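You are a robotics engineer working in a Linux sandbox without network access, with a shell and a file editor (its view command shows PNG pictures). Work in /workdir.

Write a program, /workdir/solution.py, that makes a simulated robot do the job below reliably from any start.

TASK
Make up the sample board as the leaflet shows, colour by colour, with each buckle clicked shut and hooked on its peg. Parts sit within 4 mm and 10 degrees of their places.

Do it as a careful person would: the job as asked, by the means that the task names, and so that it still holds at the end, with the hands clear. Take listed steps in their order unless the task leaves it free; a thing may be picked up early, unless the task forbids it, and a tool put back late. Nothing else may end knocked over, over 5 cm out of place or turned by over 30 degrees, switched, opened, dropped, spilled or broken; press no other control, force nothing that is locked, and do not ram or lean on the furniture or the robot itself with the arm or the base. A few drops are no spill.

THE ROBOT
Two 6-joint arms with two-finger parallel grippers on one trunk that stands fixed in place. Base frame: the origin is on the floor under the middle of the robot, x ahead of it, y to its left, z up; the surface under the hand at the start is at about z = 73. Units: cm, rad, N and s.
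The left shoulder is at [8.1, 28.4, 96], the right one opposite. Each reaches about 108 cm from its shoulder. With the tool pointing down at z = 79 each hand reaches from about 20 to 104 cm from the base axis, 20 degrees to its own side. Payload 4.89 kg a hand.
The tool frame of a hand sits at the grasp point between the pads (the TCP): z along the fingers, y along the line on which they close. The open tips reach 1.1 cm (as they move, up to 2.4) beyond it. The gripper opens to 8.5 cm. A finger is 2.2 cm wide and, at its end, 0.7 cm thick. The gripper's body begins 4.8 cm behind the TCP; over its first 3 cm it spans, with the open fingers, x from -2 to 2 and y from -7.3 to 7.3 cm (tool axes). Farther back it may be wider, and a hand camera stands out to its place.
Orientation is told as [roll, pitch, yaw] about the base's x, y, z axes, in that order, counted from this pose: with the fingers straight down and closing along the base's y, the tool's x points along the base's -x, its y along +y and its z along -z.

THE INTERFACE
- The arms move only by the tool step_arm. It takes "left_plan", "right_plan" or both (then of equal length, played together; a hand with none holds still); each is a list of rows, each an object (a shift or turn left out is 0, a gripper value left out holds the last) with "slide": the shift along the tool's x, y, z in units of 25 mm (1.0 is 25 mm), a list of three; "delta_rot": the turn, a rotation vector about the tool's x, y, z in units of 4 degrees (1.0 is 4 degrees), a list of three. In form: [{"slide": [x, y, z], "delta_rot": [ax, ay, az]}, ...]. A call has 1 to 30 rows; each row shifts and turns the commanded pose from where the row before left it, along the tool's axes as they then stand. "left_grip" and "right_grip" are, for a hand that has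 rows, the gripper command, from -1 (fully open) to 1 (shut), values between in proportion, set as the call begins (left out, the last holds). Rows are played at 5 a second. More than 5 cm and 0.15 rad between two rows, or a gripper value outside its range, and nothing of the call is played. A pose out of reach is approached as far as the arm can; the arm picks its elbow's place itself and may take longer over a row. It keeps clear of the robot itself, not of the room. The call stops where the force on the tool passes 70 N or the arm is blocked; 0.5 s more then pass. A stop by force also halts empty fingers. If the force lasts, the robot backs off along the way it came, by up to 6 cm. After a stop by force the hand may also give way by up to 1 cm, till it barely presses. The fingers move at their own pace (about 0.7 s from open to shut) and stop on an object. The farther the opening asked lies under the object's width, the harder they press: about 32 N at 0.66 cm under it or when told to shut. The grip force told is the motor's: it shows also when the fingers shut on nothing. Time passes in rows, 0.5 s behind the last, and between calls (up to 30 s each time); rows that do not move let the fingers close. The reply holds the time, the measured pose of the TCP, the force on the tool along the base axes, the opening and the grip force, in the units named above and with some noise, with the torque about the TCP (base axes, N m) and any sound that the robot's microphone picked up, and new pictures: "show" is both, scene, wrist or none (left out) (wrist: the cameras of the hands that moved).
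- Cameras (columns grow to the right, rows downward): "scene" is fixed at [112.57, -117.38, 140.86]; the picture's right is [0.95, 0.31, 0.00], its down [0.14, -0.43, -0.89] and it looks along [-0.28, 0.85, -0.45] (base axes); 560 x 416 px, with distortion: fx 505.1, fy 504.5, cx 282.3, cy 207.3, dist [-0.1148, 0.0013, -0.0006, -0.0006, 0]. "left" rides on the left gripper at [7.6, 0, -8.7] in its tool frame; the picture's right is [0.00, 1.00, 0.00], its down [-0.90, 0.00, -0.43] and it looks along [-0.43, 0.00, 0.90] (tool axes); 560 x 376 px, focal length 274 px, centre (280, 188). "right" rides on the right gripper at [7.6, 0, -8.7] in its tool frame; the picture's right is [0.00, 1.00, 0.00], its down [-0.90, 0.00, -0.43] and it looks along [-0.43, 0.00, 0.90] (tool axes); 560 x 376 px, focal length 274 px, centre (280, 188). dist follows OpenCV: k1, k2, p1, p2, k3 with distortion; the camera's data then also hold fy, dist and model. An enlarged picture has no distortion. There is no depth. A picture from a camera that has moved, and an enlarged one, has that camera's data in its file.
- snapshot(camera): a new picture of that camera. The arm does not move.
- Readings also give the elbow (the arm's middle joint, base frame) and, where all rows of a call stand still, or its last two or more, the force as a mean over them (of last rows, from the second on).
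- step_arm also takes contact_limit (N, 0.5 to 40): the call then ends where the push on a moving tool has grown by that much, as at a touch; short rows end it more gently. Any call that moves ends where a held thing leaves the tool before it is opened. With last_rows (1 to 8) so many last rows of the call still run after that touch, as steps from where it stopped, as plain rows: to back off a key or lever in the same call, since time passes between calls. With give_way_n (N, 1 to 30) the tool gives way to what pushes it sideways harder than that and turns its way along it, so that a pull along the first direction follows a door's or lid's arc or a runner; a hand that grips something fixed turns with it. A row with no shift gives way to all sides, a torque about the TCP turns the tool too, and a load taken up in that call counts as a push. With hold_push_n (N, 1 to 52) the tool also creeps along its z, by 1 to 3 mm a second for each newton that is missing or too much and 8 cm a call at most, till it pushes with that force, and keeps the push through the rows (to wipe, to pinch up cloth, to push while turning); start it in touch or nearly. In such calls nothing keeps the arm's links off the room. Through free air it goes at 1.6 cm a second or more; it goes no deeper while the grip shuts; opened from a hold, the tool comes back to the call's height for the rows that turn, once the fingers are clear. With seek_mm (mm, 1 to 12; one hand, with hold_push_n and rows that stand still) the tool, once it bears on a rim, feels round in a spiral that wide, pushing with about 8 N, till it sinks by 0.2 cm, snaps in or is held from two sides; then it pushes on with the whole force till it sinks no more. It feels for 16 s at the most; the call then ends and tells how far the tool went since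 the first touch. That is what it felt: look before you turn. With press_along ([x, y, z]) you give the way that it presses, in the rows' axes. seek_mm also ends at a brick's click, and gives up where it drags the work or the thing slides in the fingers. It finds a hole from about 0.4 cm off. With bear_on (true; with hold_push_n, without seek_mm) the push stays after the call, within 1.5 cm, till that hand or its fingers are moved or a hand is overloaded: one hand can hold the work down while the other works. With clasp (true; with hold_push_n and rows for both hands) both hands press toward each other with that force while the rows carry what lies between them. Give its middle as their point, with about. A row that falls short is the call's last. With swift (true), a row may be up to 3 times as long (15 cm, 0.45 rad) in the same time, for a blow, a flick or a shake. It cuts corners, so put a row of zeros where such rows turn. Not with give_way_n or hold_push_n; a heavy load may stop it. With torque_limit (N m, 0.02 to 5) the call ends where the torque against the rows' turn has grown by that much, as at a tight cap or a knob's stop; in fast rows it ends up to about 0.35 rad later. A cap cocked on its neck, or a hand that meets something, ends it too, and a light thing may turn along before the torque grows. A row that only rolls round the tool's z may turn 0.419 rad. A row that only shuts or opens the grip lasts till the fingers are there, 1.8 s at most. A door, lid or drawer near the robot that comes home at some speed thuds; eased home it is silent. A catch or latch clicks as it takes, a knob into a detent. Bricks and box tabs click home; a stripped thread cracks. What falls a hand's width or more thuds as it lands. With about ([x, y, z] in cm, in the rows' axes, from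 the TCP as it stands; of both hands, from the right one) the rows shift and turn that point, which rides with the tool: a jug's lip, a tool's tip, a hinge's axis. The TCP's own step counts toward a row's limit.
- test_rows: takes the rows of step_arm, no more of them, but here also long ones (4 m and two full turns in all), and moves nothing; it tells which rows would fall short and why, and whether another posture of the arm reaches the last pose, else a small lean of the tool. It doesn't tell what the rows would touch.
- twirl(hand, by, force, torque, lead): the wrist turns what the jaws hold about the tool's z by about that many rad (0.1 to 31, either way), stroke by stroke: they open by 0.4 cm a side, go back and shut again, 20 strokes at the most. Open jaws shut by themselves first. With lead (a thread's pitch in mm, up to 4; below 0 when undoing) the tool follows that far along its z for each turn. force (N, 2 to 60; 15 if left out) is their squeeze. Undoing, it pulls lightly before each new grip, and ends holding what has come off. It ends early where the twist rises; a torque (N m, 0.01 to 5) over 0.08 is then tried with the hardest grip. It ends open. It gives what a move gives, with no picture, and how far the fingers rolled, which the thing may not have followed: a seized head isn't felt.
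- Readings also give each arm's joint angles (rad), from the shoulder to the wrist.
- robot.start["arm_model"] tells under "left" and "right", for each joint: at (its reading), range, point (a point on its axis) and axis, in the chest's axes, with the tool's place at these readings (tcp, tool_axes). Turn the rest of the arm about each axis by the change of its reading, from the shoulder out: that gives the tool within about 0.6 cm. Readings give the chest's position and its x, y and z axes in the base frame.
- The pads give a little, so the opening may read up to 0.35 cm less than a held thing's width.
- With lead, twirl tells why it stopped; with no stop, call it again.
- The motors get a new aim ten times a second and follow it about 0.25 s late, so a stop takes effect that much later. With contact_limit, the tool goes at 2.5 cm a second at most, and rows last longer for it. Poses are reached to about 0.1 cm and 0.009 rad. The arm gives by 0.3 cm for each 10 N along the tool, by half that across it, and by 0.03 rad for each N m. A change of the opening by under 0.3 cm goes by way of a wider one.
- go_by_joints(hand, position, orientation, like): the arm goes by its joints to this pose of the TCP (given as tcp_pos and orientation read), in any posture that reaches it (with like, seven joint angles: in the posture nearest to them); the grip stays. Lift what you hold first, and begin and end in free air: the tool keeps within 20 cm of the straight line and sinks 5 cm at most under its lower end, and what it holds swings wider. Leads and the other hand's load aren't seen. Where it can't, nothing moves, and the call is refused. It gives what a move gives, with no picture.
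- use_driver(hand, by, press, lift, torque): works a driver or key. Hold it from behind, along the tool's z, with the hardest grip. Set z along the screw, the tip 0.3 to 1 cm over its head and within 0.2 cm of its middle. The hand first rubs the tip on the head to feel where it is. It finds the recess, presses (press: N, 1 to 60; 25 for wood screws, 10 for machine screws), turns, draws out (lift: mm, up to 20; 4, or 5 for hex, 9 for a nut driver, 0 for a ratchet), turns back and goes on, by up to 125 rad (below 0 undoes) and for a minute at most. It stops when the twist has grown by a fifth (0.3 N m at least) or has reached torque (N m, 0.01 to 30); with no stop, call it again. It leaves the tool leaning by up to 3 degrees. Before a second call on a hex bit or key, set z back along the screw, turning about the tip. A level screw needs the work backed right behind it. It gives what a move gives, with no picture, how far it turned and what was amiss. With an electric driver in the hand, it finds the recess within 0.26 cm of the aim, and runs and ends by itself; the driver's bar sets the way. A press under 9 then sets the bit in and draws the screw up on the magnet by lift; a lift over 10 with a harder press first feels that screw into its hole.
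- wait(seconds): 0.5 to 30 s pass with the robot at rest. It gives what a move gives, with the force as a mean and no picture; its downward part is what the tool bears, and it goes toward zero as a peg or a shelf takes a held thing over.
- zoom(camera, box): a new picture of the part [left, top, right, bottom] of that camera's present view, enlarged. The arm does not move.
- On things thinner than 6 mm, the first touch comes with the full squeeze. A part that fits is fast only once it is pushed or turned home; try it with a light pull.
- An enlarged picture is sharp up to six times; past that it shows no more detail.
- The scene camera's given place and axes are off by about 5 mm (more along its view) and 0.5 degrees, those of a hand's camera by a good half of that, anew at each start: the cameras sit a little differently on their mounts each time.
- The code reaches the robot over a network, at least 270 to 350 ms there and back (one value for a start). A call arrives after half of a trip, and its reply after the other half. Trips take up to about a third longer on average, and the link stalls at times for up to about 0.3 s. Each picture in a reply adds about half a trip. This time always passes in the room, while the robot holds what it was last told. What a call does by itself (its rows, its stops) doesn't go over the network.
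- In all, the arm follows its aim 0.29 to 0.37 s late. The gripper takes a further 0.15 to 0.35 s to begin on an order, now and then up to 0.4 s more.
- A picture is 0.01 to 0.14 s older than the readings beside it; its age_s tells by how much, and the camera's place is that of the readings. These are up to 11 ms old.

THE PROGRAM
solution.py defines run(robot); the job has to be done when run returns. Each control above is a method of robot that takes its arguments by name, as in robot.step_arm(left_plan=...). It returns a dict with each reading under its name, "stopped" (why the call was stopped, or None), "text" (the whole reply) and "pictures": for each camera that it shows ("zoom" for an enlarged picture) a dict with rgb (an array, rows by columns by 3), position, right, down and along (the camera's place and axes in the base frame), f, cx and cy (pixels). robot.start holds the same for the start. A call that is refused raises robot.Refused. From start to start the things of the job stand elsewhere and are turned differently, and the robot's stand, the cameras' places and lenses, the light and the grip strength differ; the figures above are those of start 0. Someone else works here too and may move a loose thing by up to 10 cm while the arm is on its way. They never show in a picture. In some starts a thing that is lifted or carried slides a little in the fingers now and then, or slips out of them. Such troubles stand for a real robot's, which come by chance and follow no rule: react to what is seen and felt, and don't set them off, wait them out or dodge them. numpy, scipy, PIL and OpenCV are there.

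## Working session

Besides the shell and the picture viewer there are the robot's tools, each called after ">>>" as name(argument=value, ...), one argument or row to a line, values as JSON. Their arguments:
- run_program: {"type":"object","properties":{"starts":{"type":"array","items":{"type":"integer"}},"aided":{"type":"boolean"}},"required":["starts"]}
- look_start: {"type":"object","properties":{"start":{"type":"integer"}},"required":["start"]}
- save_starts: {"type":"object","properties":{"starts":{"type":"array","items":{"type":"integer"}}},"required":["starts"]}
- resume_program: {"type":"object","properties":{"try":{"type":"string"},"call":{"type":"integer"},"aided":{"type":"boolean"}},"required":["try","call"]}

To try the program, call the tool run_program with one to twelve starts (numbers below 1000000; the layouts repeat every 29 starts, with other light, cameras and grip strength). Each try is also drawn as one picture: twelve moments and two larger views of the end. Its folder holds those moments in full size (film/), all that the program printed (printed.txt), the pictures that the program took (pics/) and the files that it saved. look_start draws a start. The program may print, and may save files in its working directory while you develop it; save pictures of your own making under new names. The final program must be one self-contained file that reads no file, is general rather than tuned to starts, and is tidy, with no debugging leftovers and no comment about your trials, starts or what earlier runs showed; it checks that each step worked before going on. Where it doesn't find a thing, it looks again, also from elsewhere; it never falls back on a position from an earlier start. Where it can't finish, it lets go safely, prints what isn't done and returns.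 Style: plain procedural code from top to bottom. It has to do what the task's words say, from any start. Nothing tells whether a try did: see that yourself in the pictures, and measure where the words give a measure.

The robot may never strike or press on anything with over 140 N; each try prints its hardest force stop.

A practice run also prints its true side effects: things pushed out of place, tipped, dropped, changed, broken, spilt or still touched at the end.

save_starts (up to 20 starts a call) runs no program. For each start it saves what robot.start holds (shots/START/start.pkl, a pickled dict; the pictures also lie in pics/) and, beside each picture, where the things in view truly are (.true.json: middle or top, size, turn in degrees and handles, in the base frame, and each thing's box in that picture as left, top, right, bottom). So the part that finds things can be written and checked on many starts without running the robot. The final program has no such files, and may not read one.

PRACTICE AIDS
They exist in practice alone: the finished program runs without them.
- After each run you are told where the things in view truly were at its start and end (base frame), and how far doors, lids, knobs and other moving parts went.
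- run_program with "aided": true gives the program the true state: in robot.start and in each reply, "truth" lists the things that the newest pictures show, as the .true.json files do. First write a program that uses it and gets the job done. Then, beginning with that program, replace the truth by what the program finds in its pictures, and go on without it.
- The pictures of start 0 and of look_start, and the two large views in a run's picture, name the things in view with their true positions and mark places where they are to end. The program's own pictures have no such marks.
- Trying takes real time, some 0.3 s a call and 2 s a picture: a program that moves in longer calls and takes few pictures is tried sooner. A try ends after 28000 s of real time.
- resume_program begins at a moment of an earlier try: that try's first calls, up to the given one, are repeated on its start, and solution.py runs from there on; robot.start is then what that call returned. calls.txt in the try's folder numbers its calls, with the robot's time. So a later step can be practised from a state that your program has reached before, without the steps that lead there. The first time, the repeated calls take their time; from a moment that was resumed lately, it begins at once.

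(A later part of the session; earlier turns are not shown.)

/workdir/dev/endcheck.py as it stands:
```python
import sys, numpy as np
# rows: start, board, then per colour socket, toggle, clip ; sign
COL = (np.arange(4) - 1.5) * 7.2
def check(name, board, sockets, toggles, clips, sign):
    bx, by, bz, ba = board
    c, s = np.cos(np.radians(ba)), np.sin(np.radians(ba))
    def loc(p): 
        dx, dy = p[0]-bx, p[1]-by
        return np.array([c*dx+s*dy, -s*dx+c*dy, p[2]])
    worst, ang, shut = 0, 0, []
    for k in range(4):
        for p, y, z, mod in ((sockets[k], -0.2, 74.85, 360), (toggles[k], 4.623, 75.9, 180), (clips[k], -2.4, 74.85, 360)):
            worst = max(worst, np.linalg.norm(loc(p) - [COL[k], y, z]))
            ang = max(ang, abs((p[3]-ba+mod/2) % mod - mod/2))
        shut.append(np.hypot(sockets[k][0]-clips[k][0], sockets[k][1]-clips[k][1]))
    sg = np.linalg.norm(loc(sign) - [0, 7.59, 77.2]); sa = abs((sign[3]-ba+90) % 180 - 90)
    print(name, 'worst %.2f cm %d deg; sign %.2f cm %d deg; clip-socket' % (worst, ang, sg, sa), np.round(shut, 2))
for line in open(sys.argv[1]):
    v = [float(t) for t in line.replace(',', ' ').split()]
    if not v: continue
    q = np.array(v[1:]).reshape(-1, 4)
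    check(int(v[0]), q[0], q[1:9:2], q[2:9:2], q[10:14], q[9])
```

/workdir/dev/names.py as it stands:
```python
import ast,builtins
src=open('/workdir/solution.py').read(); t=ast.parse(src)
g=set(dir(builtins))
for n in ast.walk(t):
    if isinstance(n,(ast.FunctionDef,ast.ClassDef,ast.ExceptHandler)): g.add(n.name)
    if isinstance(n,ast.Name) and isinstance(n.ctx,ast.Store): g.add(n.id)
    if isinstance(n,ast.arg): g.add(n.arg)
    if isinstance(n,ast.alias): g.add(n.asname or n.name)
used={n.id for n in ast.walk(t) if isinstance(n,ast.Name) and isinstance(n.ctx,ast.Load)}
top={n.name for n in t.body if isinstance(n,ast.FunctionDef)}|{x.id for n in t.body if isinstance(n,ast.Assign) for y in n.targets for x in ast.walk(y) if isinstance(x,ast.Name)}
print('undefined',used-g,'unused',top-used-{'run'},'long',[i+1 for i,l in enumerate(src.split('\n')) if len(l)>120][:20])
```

>>> run_program(
  starts=[338,339,340,346,347],
)

```text
start 338: the program ran to its end; ended at 975 s after 452 calls; force stops 0; side effects: none; picture: runs/029_start338/film.png
truly, at the start (base frame, cm): sample board middle [87.7, -12.4, 74.2], turned -86.0 degrees; red buckle socket middle [86.6, -44.2, 73.6], turned -82.0 degrees; red cord toggle middle [66.6, -29.8, 74.7], turned 124.0 degrees; yellow buckle socket middle [94.1, 8.0, 73.6], turned -103.0 degrees; yellow cord toggle middle [73.9, -23.7, 74.7], turned 4.0 degrees; green buckle socket middle [95.8, -39.3, 73.6], turned -91.0 degrees; green cord toggle middle [73.2, -8.1, 74.7], turned -34.0 degrees; black buckle socket middle [78.9, 20.9, 73.6], turned -84.0 degrees; black cord toggle middle [65.5, -6.9, 74.7], turned -180.0 degrees; blue sign middle [93.4, 16.0, 76.5], turned -28.0 degrees; red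 buckle clip middle [69.5, -1.4, 73.6], turned -80.0 degrees; yellow buckle clip middle [82.5, -35.4, 73.6], turned -105.0 degrees; green buckle clip middle [77.7, 10.2, 73.6], turned -62.0 degrees; black buckle clip middle [72.7, -42.5, 73.6], turned -107.0 degrees
truly, at the end (base frame, cm): sample board middle [86.1, -13.0, 74.2], turned -87.0 degrees; red buckle socket middle [85.3, -2.2, 74.9], turned -86.0 degrees; red cord toggle middle [90.0, -2.0, 75.9], turned 94.0 degrees; yellow buckle socket middle [85.7, -9.4, 74.9], turned -87.0 degrees; yellow cord toggle middle [90.5, -9.2, 75.9], turned -86.0 degrees; green buckle socket middle [86.2, -16.5, 74.9], turned -87.0 degrees; green cord toggle middle [90.8, -16.4, 75.9], turned -87.0 degrees; black buckle socket middle [86.6, -23.7, 74.9], turned -87.0 degrees; black cord toggle middle [91.4, -23.5, 75.9], turned 89.0 degrees; blue sign middle [93.7, -12.5, 77.2], turned -87.0 degrees; red buckle clip middle [83.1, -2.4, 74.9], turned -86.0 degrees; yellow buckle clip middle [83.5, -9.5, 74.9], turned -87.0 degrees; green buckle clip middle [84.0, -16.7, 74.9], turned -87.0 degrees; black buckle clip middle [84.4, -23.8, 74.9], turned -87.0 degrees
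the black clip is not where it should be
stopped in row 8 (left hand): the held thing left the tool; the commanded pose is now the measured one
the blue sign has slipped out of the fingers
The board is made up.

start 339: the program ran to its end; ended at 917 s after 433 calls; force stops 0; side effects: none; picture: runs/029_start339/film.png
truly, at the start (base frame, cm): sample board middle [87.2, -6.4, 74.2], turned -54.0 degrees; red buckle socket middle [106.8, -29.9, 73.6], turned -65.0 degrees; red cord toggle middle [63.9, -15.2, 74.7], turned 174.0 degrees; yellow buckle socket middle [74.1, 16.0, 73.6], turned -82.0 degrees; yellow cord toggle middle [88.2, -34.5, 74.7], turned -36.0 degrees; green buckle socket middle [105.1, -18.3, 73.6], turned -40.0 degrees; green cord toggle middle [64.4, 16.3, 74.7], turned -180.0 degrees; black buckle socket middle [60.3, 10.3, 73.6], turned -20.0 degrees; black cord toggle middle [77.1, -22.4, 74.7], turned 159.0 degrees; blue sign middle [74.0, 27.8, 76.5], turned 42.0 degrees; red buckle clip middle [67.0, 5.9, 73.6], turned -56.0 degrees; yellow buckle clip middle [98.2, -26.1, 73.6], turned -49.0 degrees; green buckle clip middle [54.1, -1.1, 73.6], turned -55.0 degrees; black buckle clip middle [83.6, -30.0, 73.6], turned -64.0 degrees; sign rest middle [74.0, 27.8, 73.7], turned 42.0 degrees; green webbing roll middle [84.4, 38.4, 76.7], turned 45.0 degrees
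truly, at the end (base frame, cm): sample board middle [87.4, -6.2, 74.2], turned -54.0 degrees; red buckle socket middle [80.9, 2.4, 74.8], turned -54.0 degrees; red cord toggle middle [84.7, 5.2, 75.9], turned 126.0 degrees; yellow buckle socket middle [85.1, -3.4, 74.9], turned -54.0 degrees; yellow cord toggle middle [88.9, -0.6, 75.9], turned -55.0 degrees; green buckle socket middle [89.4, -9.3, 74.9], turned -54.0 degrees; green cord toggle middle [93.2, -6.5, 75.9], turned 124.0 degrees; black buckle socket middle [93.6, -15.1, 74.8], turned -54.0 degrees; black cord toggle middle [97.4, -12.3, 75.9], turned 126.0 degrees; blue sign middle [93.5, -1.8, 77.2], turned -54.0 degrees; red buckle clip middle [79.1, 1.0, 74.8], turned -54.0 degrees; yellow buckle clip middle [83.3, -4.7, 74.9], turned -54.0 degrees; green buckle clip middle [87.6, -10.6, 74.9], turned -54.0 degrees; black buckle clip middle [91.8, -16.4, 74.8], turned -54.0 degrees
The board is made up.

start 340: the program ran to its end; ended at 889 s after 443 calls; force stops 0; side effects: none; picture: runs/029_start340/film.png
truly, at the start (base frame, cm): sample board middle [75.1, 53.4, 74.2], turned 11.0 degrees; red buckle socket middle [105.4, 46.2, 73.6], turned 27.0 degrees; red cord toggle middle [96.3, 30.8, 74.7], turned 135.0 degrees; yellow buckle socket middle [53.5, 58.6, 73.6], turned -5.0 degrees; yellow cord toggle middle [99.2, 53.1, 74.7], turned -92.0 degrees; green buckle socket middle [98.0, 61.9, 73.6], turned 14.0 degrees; green cord toggle middle [55.5, 31.4, 74.7], turned 6.0 degrees; black buckle socket middle [41.0, 44.2, 73.6], turned 18.0 degrees; black cord toggle middle [55.5, 39.2, 74.7], turned 146.0 degrees; blue sign middle [40.2, 65.8, 76.5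], turned 76.0 degrees; red buckle clip middle [50.3, 47.5, 73.6], turned -14.0 degrees; yellow buckle clip middle [86.7, 35.3, 73.6], turned 3.0 degrees; green buckle clip middle [45.8, 34.5, 73.6], turned 18.0 degrees; black buckle clip middle [96.8, 43.1, 73.6], turned -43.0 degrees; sign rest middle [40.2, 65.8, 73.7], turned 76.0 degrees; green webbing roll middle [42.5, 81.8, 76.7], turned 90.0 degrees
truly, at the end (base frame, cm): sample board middle [75.0, 53.7, 74.2], turned 11.0 degrees; red buckle socket middle [64.4, 51.6, 74.8], turned 11.0 degrees; red cord toggle middle [63.5, 56.2, 75.9], turned -170.0 degrees; yellow buckle socket middle [71.5, 52.9, 74.9], turned 11.0 degrees; yellow cord toggle middle [70.7, 57.5, 75.9], turned 11.0 degrees; green buckle socket middle [78.5, 54.2, 74.9], turned 11.0 degrees; green cord toggle middle [77.8, 58.9, 75.9], turned 10.0 degrees; black buckle socket middle [85.7, 55.6, 74.8], turned 10.0 degrees; black cord toggle middle [84.8, 60.3, 75.9], turned 11.0 degrees; blue sign middle [73.6, 61.3, 77.2], turned 11.0 degrees; red buckle clip middle [64.9, 49.4, 74.8], turned 11.0 degrees; yellow buckle clip middle [71.9, 50.7, 74.9], turned 11.0 degrees; green buckle clip middle [79.0, 52.0, 74.9], turned 11.0 degrees; black buckle clip middle [86.1, 53.4, 74.8], turned 10.0 degrees; sign rest middle [40.2, 65.8, 73.7], turned 76.0 degrees
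The board is made up.

start 346: the program ran to its end; ended at 948 s after 436 calls; force stops 0; side effects: none; picture: runs/029_start346/film.png
truly, at the start (base frame, cm): sample board middle [84.0, -10.3, 74.2], turned -43.0 degrees; red buckle socket middle [96.8, -39.5, 73.6], turned -52.0 degrees; red cord toggle middle [82.4, -31.7, 74.7], turned 51.0 degrees; yellow buckle socket middle [69.0, 16.9, 73.6], turned -69.0 degrees; yellow cord toggle middle [103.3, -35.2, 74.7], turned 112.0 degrees; green buckle socket middle [108.2, -19.8, 73.6], turned -45.0 degrees; green cord toggle middle [63.4, -15.6, 74.7], turned 62.0 degrees; black buckle socket middle [61.7, 21.7, 73.6], turned -36.0 degrees; black cord toggle middle [48.3, 7.3, 74.7], turned -67.0 degrees; blue sign middle [78.3, 28.4, 76.5], turned -1.0 degrees; red buckle clip middle [65.0, 6.5, 73.6], turned -68.0 degrees; yellow buckle clip middle [99.9, -23.2, 73.6], turned -32.0 degrees; green buckle clip middle [59.5, -6.7, 73.6], turned -42.0 degrees; black buckle clip middle [92.8, -32.2, 73.6], turned -37.0 degrees; green webbing roll middle [84.4, 38.4, 76.7], turned 45.0 degrees; sign rest middle [78.3, 28.4, 73.7], turned -1.0 degrees
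truly, at the end (base frame, cm): sample board middle [84.2, -10.1, 74.2], turned -43.0 degrees; red buckle socket middle [76.3, -2.9, 74.9], turned -43.0 degrees; red cord toggle middle [79.5, 0.7, 75.9], turned 137.0 degrees; yellow buckle socket middle [81.6, -7.8, 74.9], turned -43.0 degrees; yellow cord toggle middle [84.8, -4.3, 75.9], turned 136.0 degrees; green buckle socket middle [86.8, -12.6, 74.8], turned -43.0 degrees; green cord toggle middle [90.0, -9.2, 75.9], turned 136.0 degrees; black buckle socket middle [92.0, -17.7, 74.9], turned -43.0 degrees; black cord toggle middle [95.3, -14.2, 75.9], turned -45.0 degrees; blue sign middle [89.4, -4.5, 77.2], turned -43.0 degrees; red buckle clip middle [74.7, -4.5, 74.9], turned -43.0 degrees; yellow buckle clip middle [80.0, -9.4, 74.9], turned -43.0 degrees; green buckle clip middle [85.2, -14.3, 74.8], turned -43.0 degrees; black buckle clip middle [90.4, -19.3, 74.9], turned -43.0 degrees
The board is made up.

start 347: the program ran to its end; ended at 986 s after 445 calls; force stops 0; side effects: none; picture: runs/029_start347/film.png
truly, at the start (base frame, cm): sample board middle [79.3, -13.1, 74.2], turned 143.0 degrees; red buckle socket middle [107.6, -24.8, 73.6], turned -35.0 degrees; red cord toggle middle [95.5, -39.8, 74.7], turned -36.0 degrees; yellow buckle socket middle [72.0, 11.1, 73.6], turned -59.0 degrees; yellow cord toggle middle [73.2, -26.2, 74.7], turned 134.0 degrees; green buckle socket middle [104.2, -18.2, 73.6], turned -40.0 degrees; green cord toggle middle [67.9, -25.2, 74.7], turned -62.0 degrees; black buckle socket middle [57.0, 17.9, 73.6], turned -34.0 degrees; black cord toggle middle [52.6, 13.0, 74.7], turned 14.0 degrees; blue sign middle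 [72.1, 22.3, 76.5], turned 20.0 degrees; red buckle clip middle [61.6, 3.7, 73.6], turned -47.0 degrees; yellow buckle clip middle [96.4, -26.0, 73.6], turned -41.0 degrees; green buckle clip middle [50.3, -2.9, 73.6], turned -57.0 degrees; black buckle clip middle [85.5, -40.7, 73.6], turned -58.0 degrees; sign rest middle [72.1, 22.3, 73.7], turned 20.0 degrees; green webbing roll middle [80.8, 34.9, 76.7], turned 45.0 degrees
truly, at the end (base frame, cm): sample board middle [79.1, -13.4, 74.2], turned 142.0 degrees; red buckle socket middle [87.7, -19.7, 74.9], turned 143.0 degrees; red cord toggle middle [84.8, -23.7, 75.9], turned -37.0 degrees; yellow buckle socket middle [82.0, -15.4, 74.9], turned 142.0 degrees; yellow cord toggle middle [79.2, -19.2, 75.9], turned 142.0 degrees; green buckle socket middle [76.3, -11.0, 74.8], turned 143.0 degrees; green cord toggle middle [73.4, -14.8, 75.9], turned 140.0 degrees; black buckle socket middle [70.7, -6.7, 74.9], turned 142.0 degrees; black cord toggle middle [67.7, -10.5, 75.9], turned -36.0 degrees; blue sign middle [74.4, -19.4, 77.2], turned -38.0 degrees; red buckle clip middle [89.1, -18.0, 74.9], turned 143.0 degrees; yellow buckle clip middle [83.3, -13.7, 74.9], turned 142.0 degrees; green buckle clip middle [77.6, -9.3, 74.8], turned 143.0 degrees; black buckle clip middle [72.0, -4.9, 74.9], turned 142.0 degrees
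The board is made up.
```

```bash
cd /workdir; cat > /tmp/e29.txt <<'E'
338 86.1,-13.0,74.2,-87 85.3,-2.2,74.9,-86 90.0,-2.0,75.9,94 85.7,-9.4,74.9,-87 90.5,-9.2,75.9,-86 86.2,-16.5,74.9,-87 90.8,-16.4,75.9,-87 86.6,-23.7,74.9,-87 91.4,-23.5,75.9,89 93.7,-12.5,77.2,-87 83.1,-2.4,74.9,-86 83.5,-9.5,74.9,-87 84.0,-16.7,74.9,-87 84.4,-23.8,74.9,-87
339 87.4,-6.2,74.2,-54 80.9,2.4,74.8,-54 84.7,5.2,75.9,126 85.1,-3.4,74.9,-54 88.9,-0.6,75.9,-55 89.4,-9.3,74.9,-54 93.2,-6.5,75.9,124 93.6,-15.1,74.8,-54 97.4,-12.3,75.9,126 93.5,-1.8,77.2,-54 79.1,1.0,74.8,-54 83.3,-4.7,74.9,-54 87.6,-10.6,74.9,-54 91.8,-16.4,74.8,-54
340 75.0,53.7,74.2,11 64.4,51.6,74.8,11 63.5,56.2,75.9,-170 71.5,52.9,74.9,11 70.7,57.5,75.9,11 78.5,54.2,74.9,11 77.8,58.9,75.9,10 85.7,55.6,74.8,10 84.8,60.3,75.9,11 73.6,61.3,77.2,11 64.9,49.4,74.8,11 71.9,50.7,74.9,11 79.0,52.0,74.9,11 86.1,53.4,74.8,10
346 84.2,-10.1,74.2,-43 76.3,-2.9,74.9,-43 79.5,0.7,75.9,137 81.6,-7.8,74.9,-43 84.8,-4.3,75.9,136 86.8,-12.6,74.8,-43 90.0,-9.2,75.9,136 92.0,-17.7,74.9,-43 95.3,-14.2,75.9,-45 89.4,-4.5,77.2,-43 74.7,-4.5,74.9,-43 80.0,-9.4,74.9,-43 85.2,-14.3,74.8,-43 90.4,-19.3,74.9,-43
347 79.1,-13.4,74.2,142 87.7,-19.7,74.9,143 84.8,-23.7,75.9,-37 82.0,-15.4,74.9,142 79.2,-19.2,75.9,142 76.3,-11.0,74.8,143 73.4,-14.8,75.9,140 70.7,-6.7,74.9,142 67.7,-10.5,75.9,-36 74.4,-19.4,77.2,-38 89.1,-18.0,74.9,143 83.3,-13.7,74.9,142 77.6,-9.3,74.8,143 72.0,-4.9,74.9,142
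E
python3 dev/endcheck.py /tmp/e29.txt; cmp solution.py dev/solution_027.py && cmp solution.py runs/029_start347/solution.py && echo same; python3 dev/names.py; grep -n "open(\|truth\|pickle\|_log\|test drop" solution.py; grep -n "#" solution.py | cut -c1-130; cat runs/02[789]_start*/printed.txt | sed -E 's/(red|yellow|green|black|blue) //; s/^stopped in row.*/stopped: left tool/' | sort | uniq -c; ls runs/029_start338/pics | tail -3
```

```text
338 worst 0.18 cm 4 deg; sign 0.10 cm 0 deg; clip-socket [2.21 2.2  2.21 2.2 ]
339 worst 0.14 cm 2 deg; sign 0.07 cm 0 deg; clip-socket [2.28 2.22 2.22 2.22]
340 worst 0.17 cm 1 deg; sign 0.16 cm 0 deg; clip-socket [2.26 2.24 2.26 2.24]
346 worst 0.18 cm 2 deg; sign 0.05 cm 0 deg; clip-socket [2.26 2.26 2.33 2.26]
347 worst 0.20 cm 2 deg; sign 0.03 cm 0 deg; clip-socket [2.2  2.14 2.14 2.22]
same
undefined set() unused set() long []
18:# ---------------------------------------------------------------- poses (4 x 4 matrices)
73:# ---------------------------------------------------------------- shapes (unions of convex pieces)
97:# Parts: x across, y toward the back of the board, z up from the underside.
123:# The board: origin in the middle of its top face, y toward the sign's slot.
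178:# ---------------------------------------------------------------- reach and clearance
267:# ---------------------------------------------------------------- moving
437:# ---------------------------------------------------------------- pictures
647:# ---------------------------------------------------------------- finding the board and the leaflet
787:# ---------------------------------------------------------------- finding the parts
947:# ---------------------------------------------------------------- choosing grasps
1278:# ---------------------------------------------------------------- looking round
1521:# ---------------------------------------------------------------- picking and placing
1792:# ---------------------------------------------------------------- the job
     29 The board is made up.
      5 stopped: left tool
      3 the clip does not go into its place
      2 the clip is not where it should be
      2 the sign does not go into its place
      2 the sign has slipped out of the fingers
      2 the socket does not go into its place
      6 the toggle does not go into its place
      3 the toggle has slipped out of the fingers
      4 the toggle is not where it should be
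501_zoom.png
504_zoom.json
504_zoom.png
```

```bash
cd /workdir; python3 - <<'E'
import glob,cv2,numpy as np
ims=[]
for d in sorted(glob.glob('runs/02[89]_start*'))[-10:]:
    f=sorted(glob.glob(d+'/pics/*.png'))[-1]
    im=cv2.resize(cv2.imread(f),(500,336)); cv2.putText(im,d[-3:],(6,24),0,.8,(0,255,255),2); ims.append(im)
ims+=[np.zeros_like(ims[0])]*2
cv2.imwrite('/tmp/a.png',np.vstack([np.hstack(ims[k:k+3]) for k in range(0,12,3)]))
E
```

```text
(no output)
```

View /tmp/a.png

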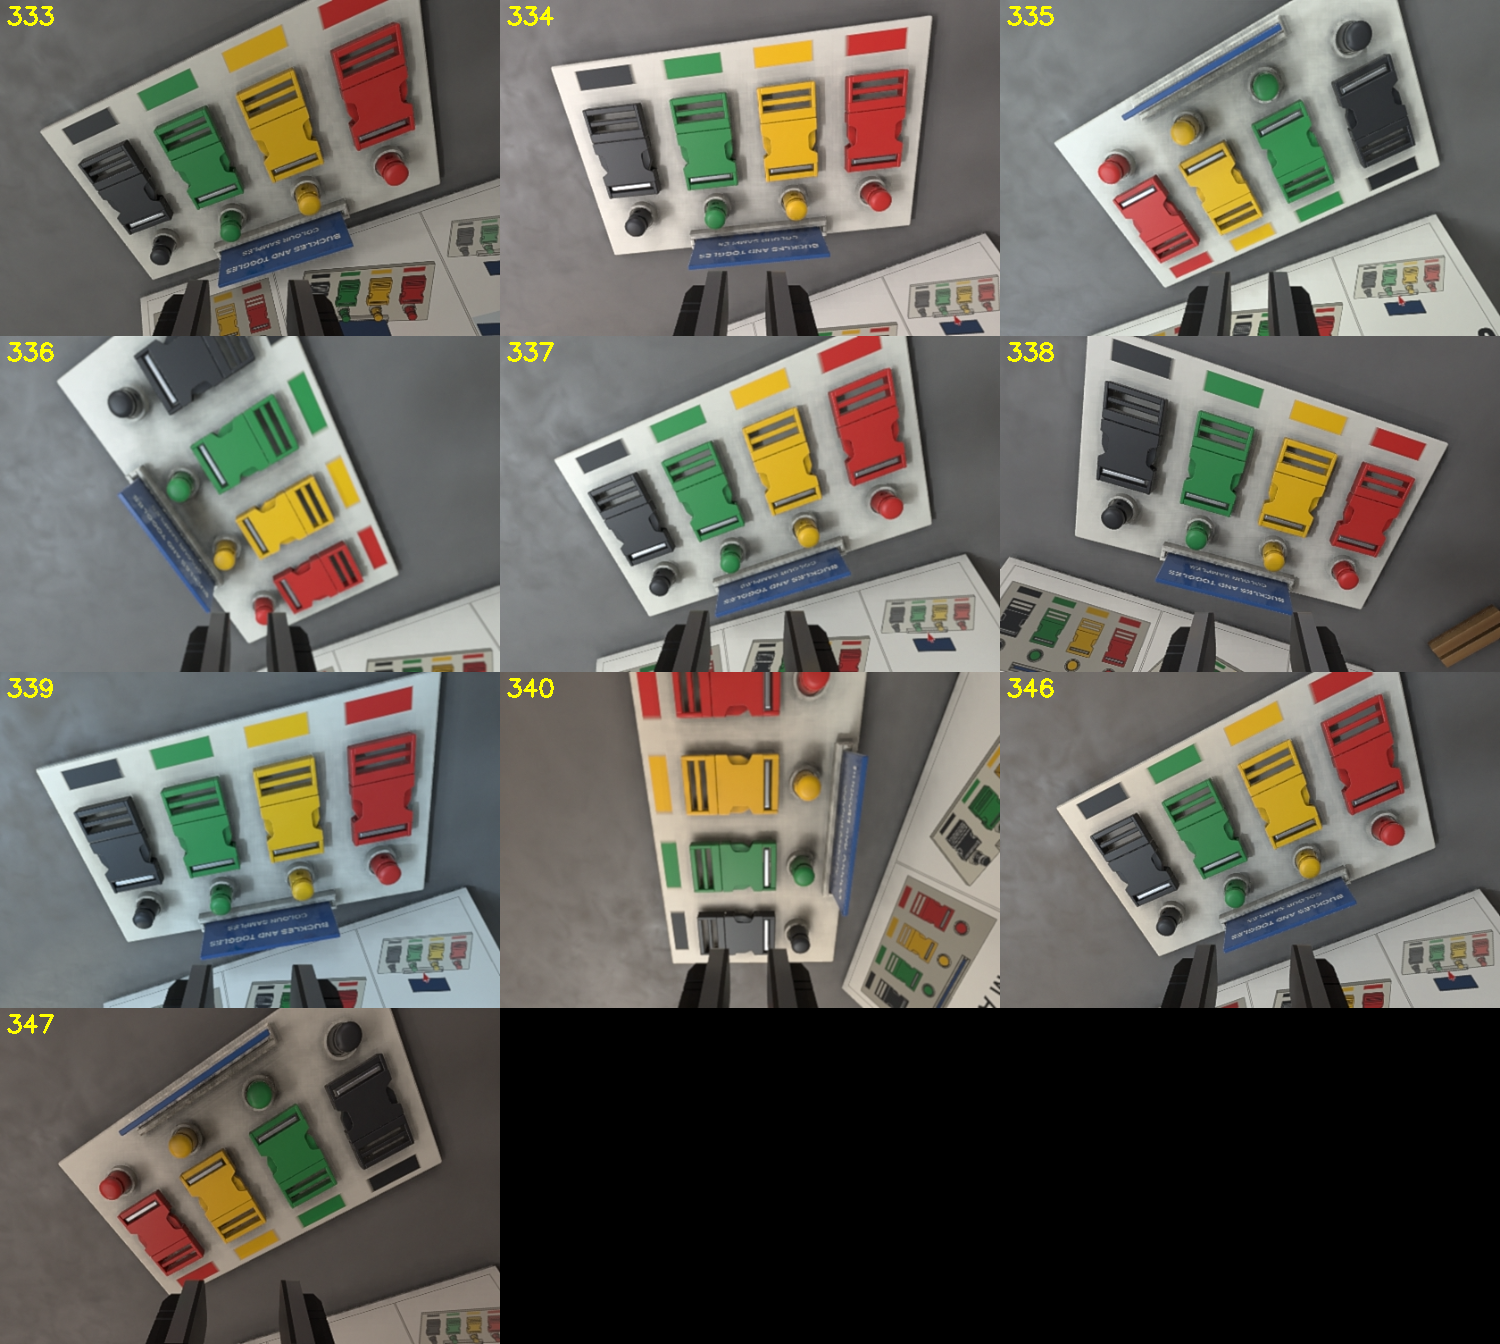

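```bash
cd /workdir && cmp solution.py dev/solution_027.py && echo same && python3 -m py_compile solution.py && echo compiles && wc -l solution.py && grep -nE "open\(|pickle|truth|imwrite|\.save\(" solution.py | head
```

```text
same
compiles
1922 solution.py
```

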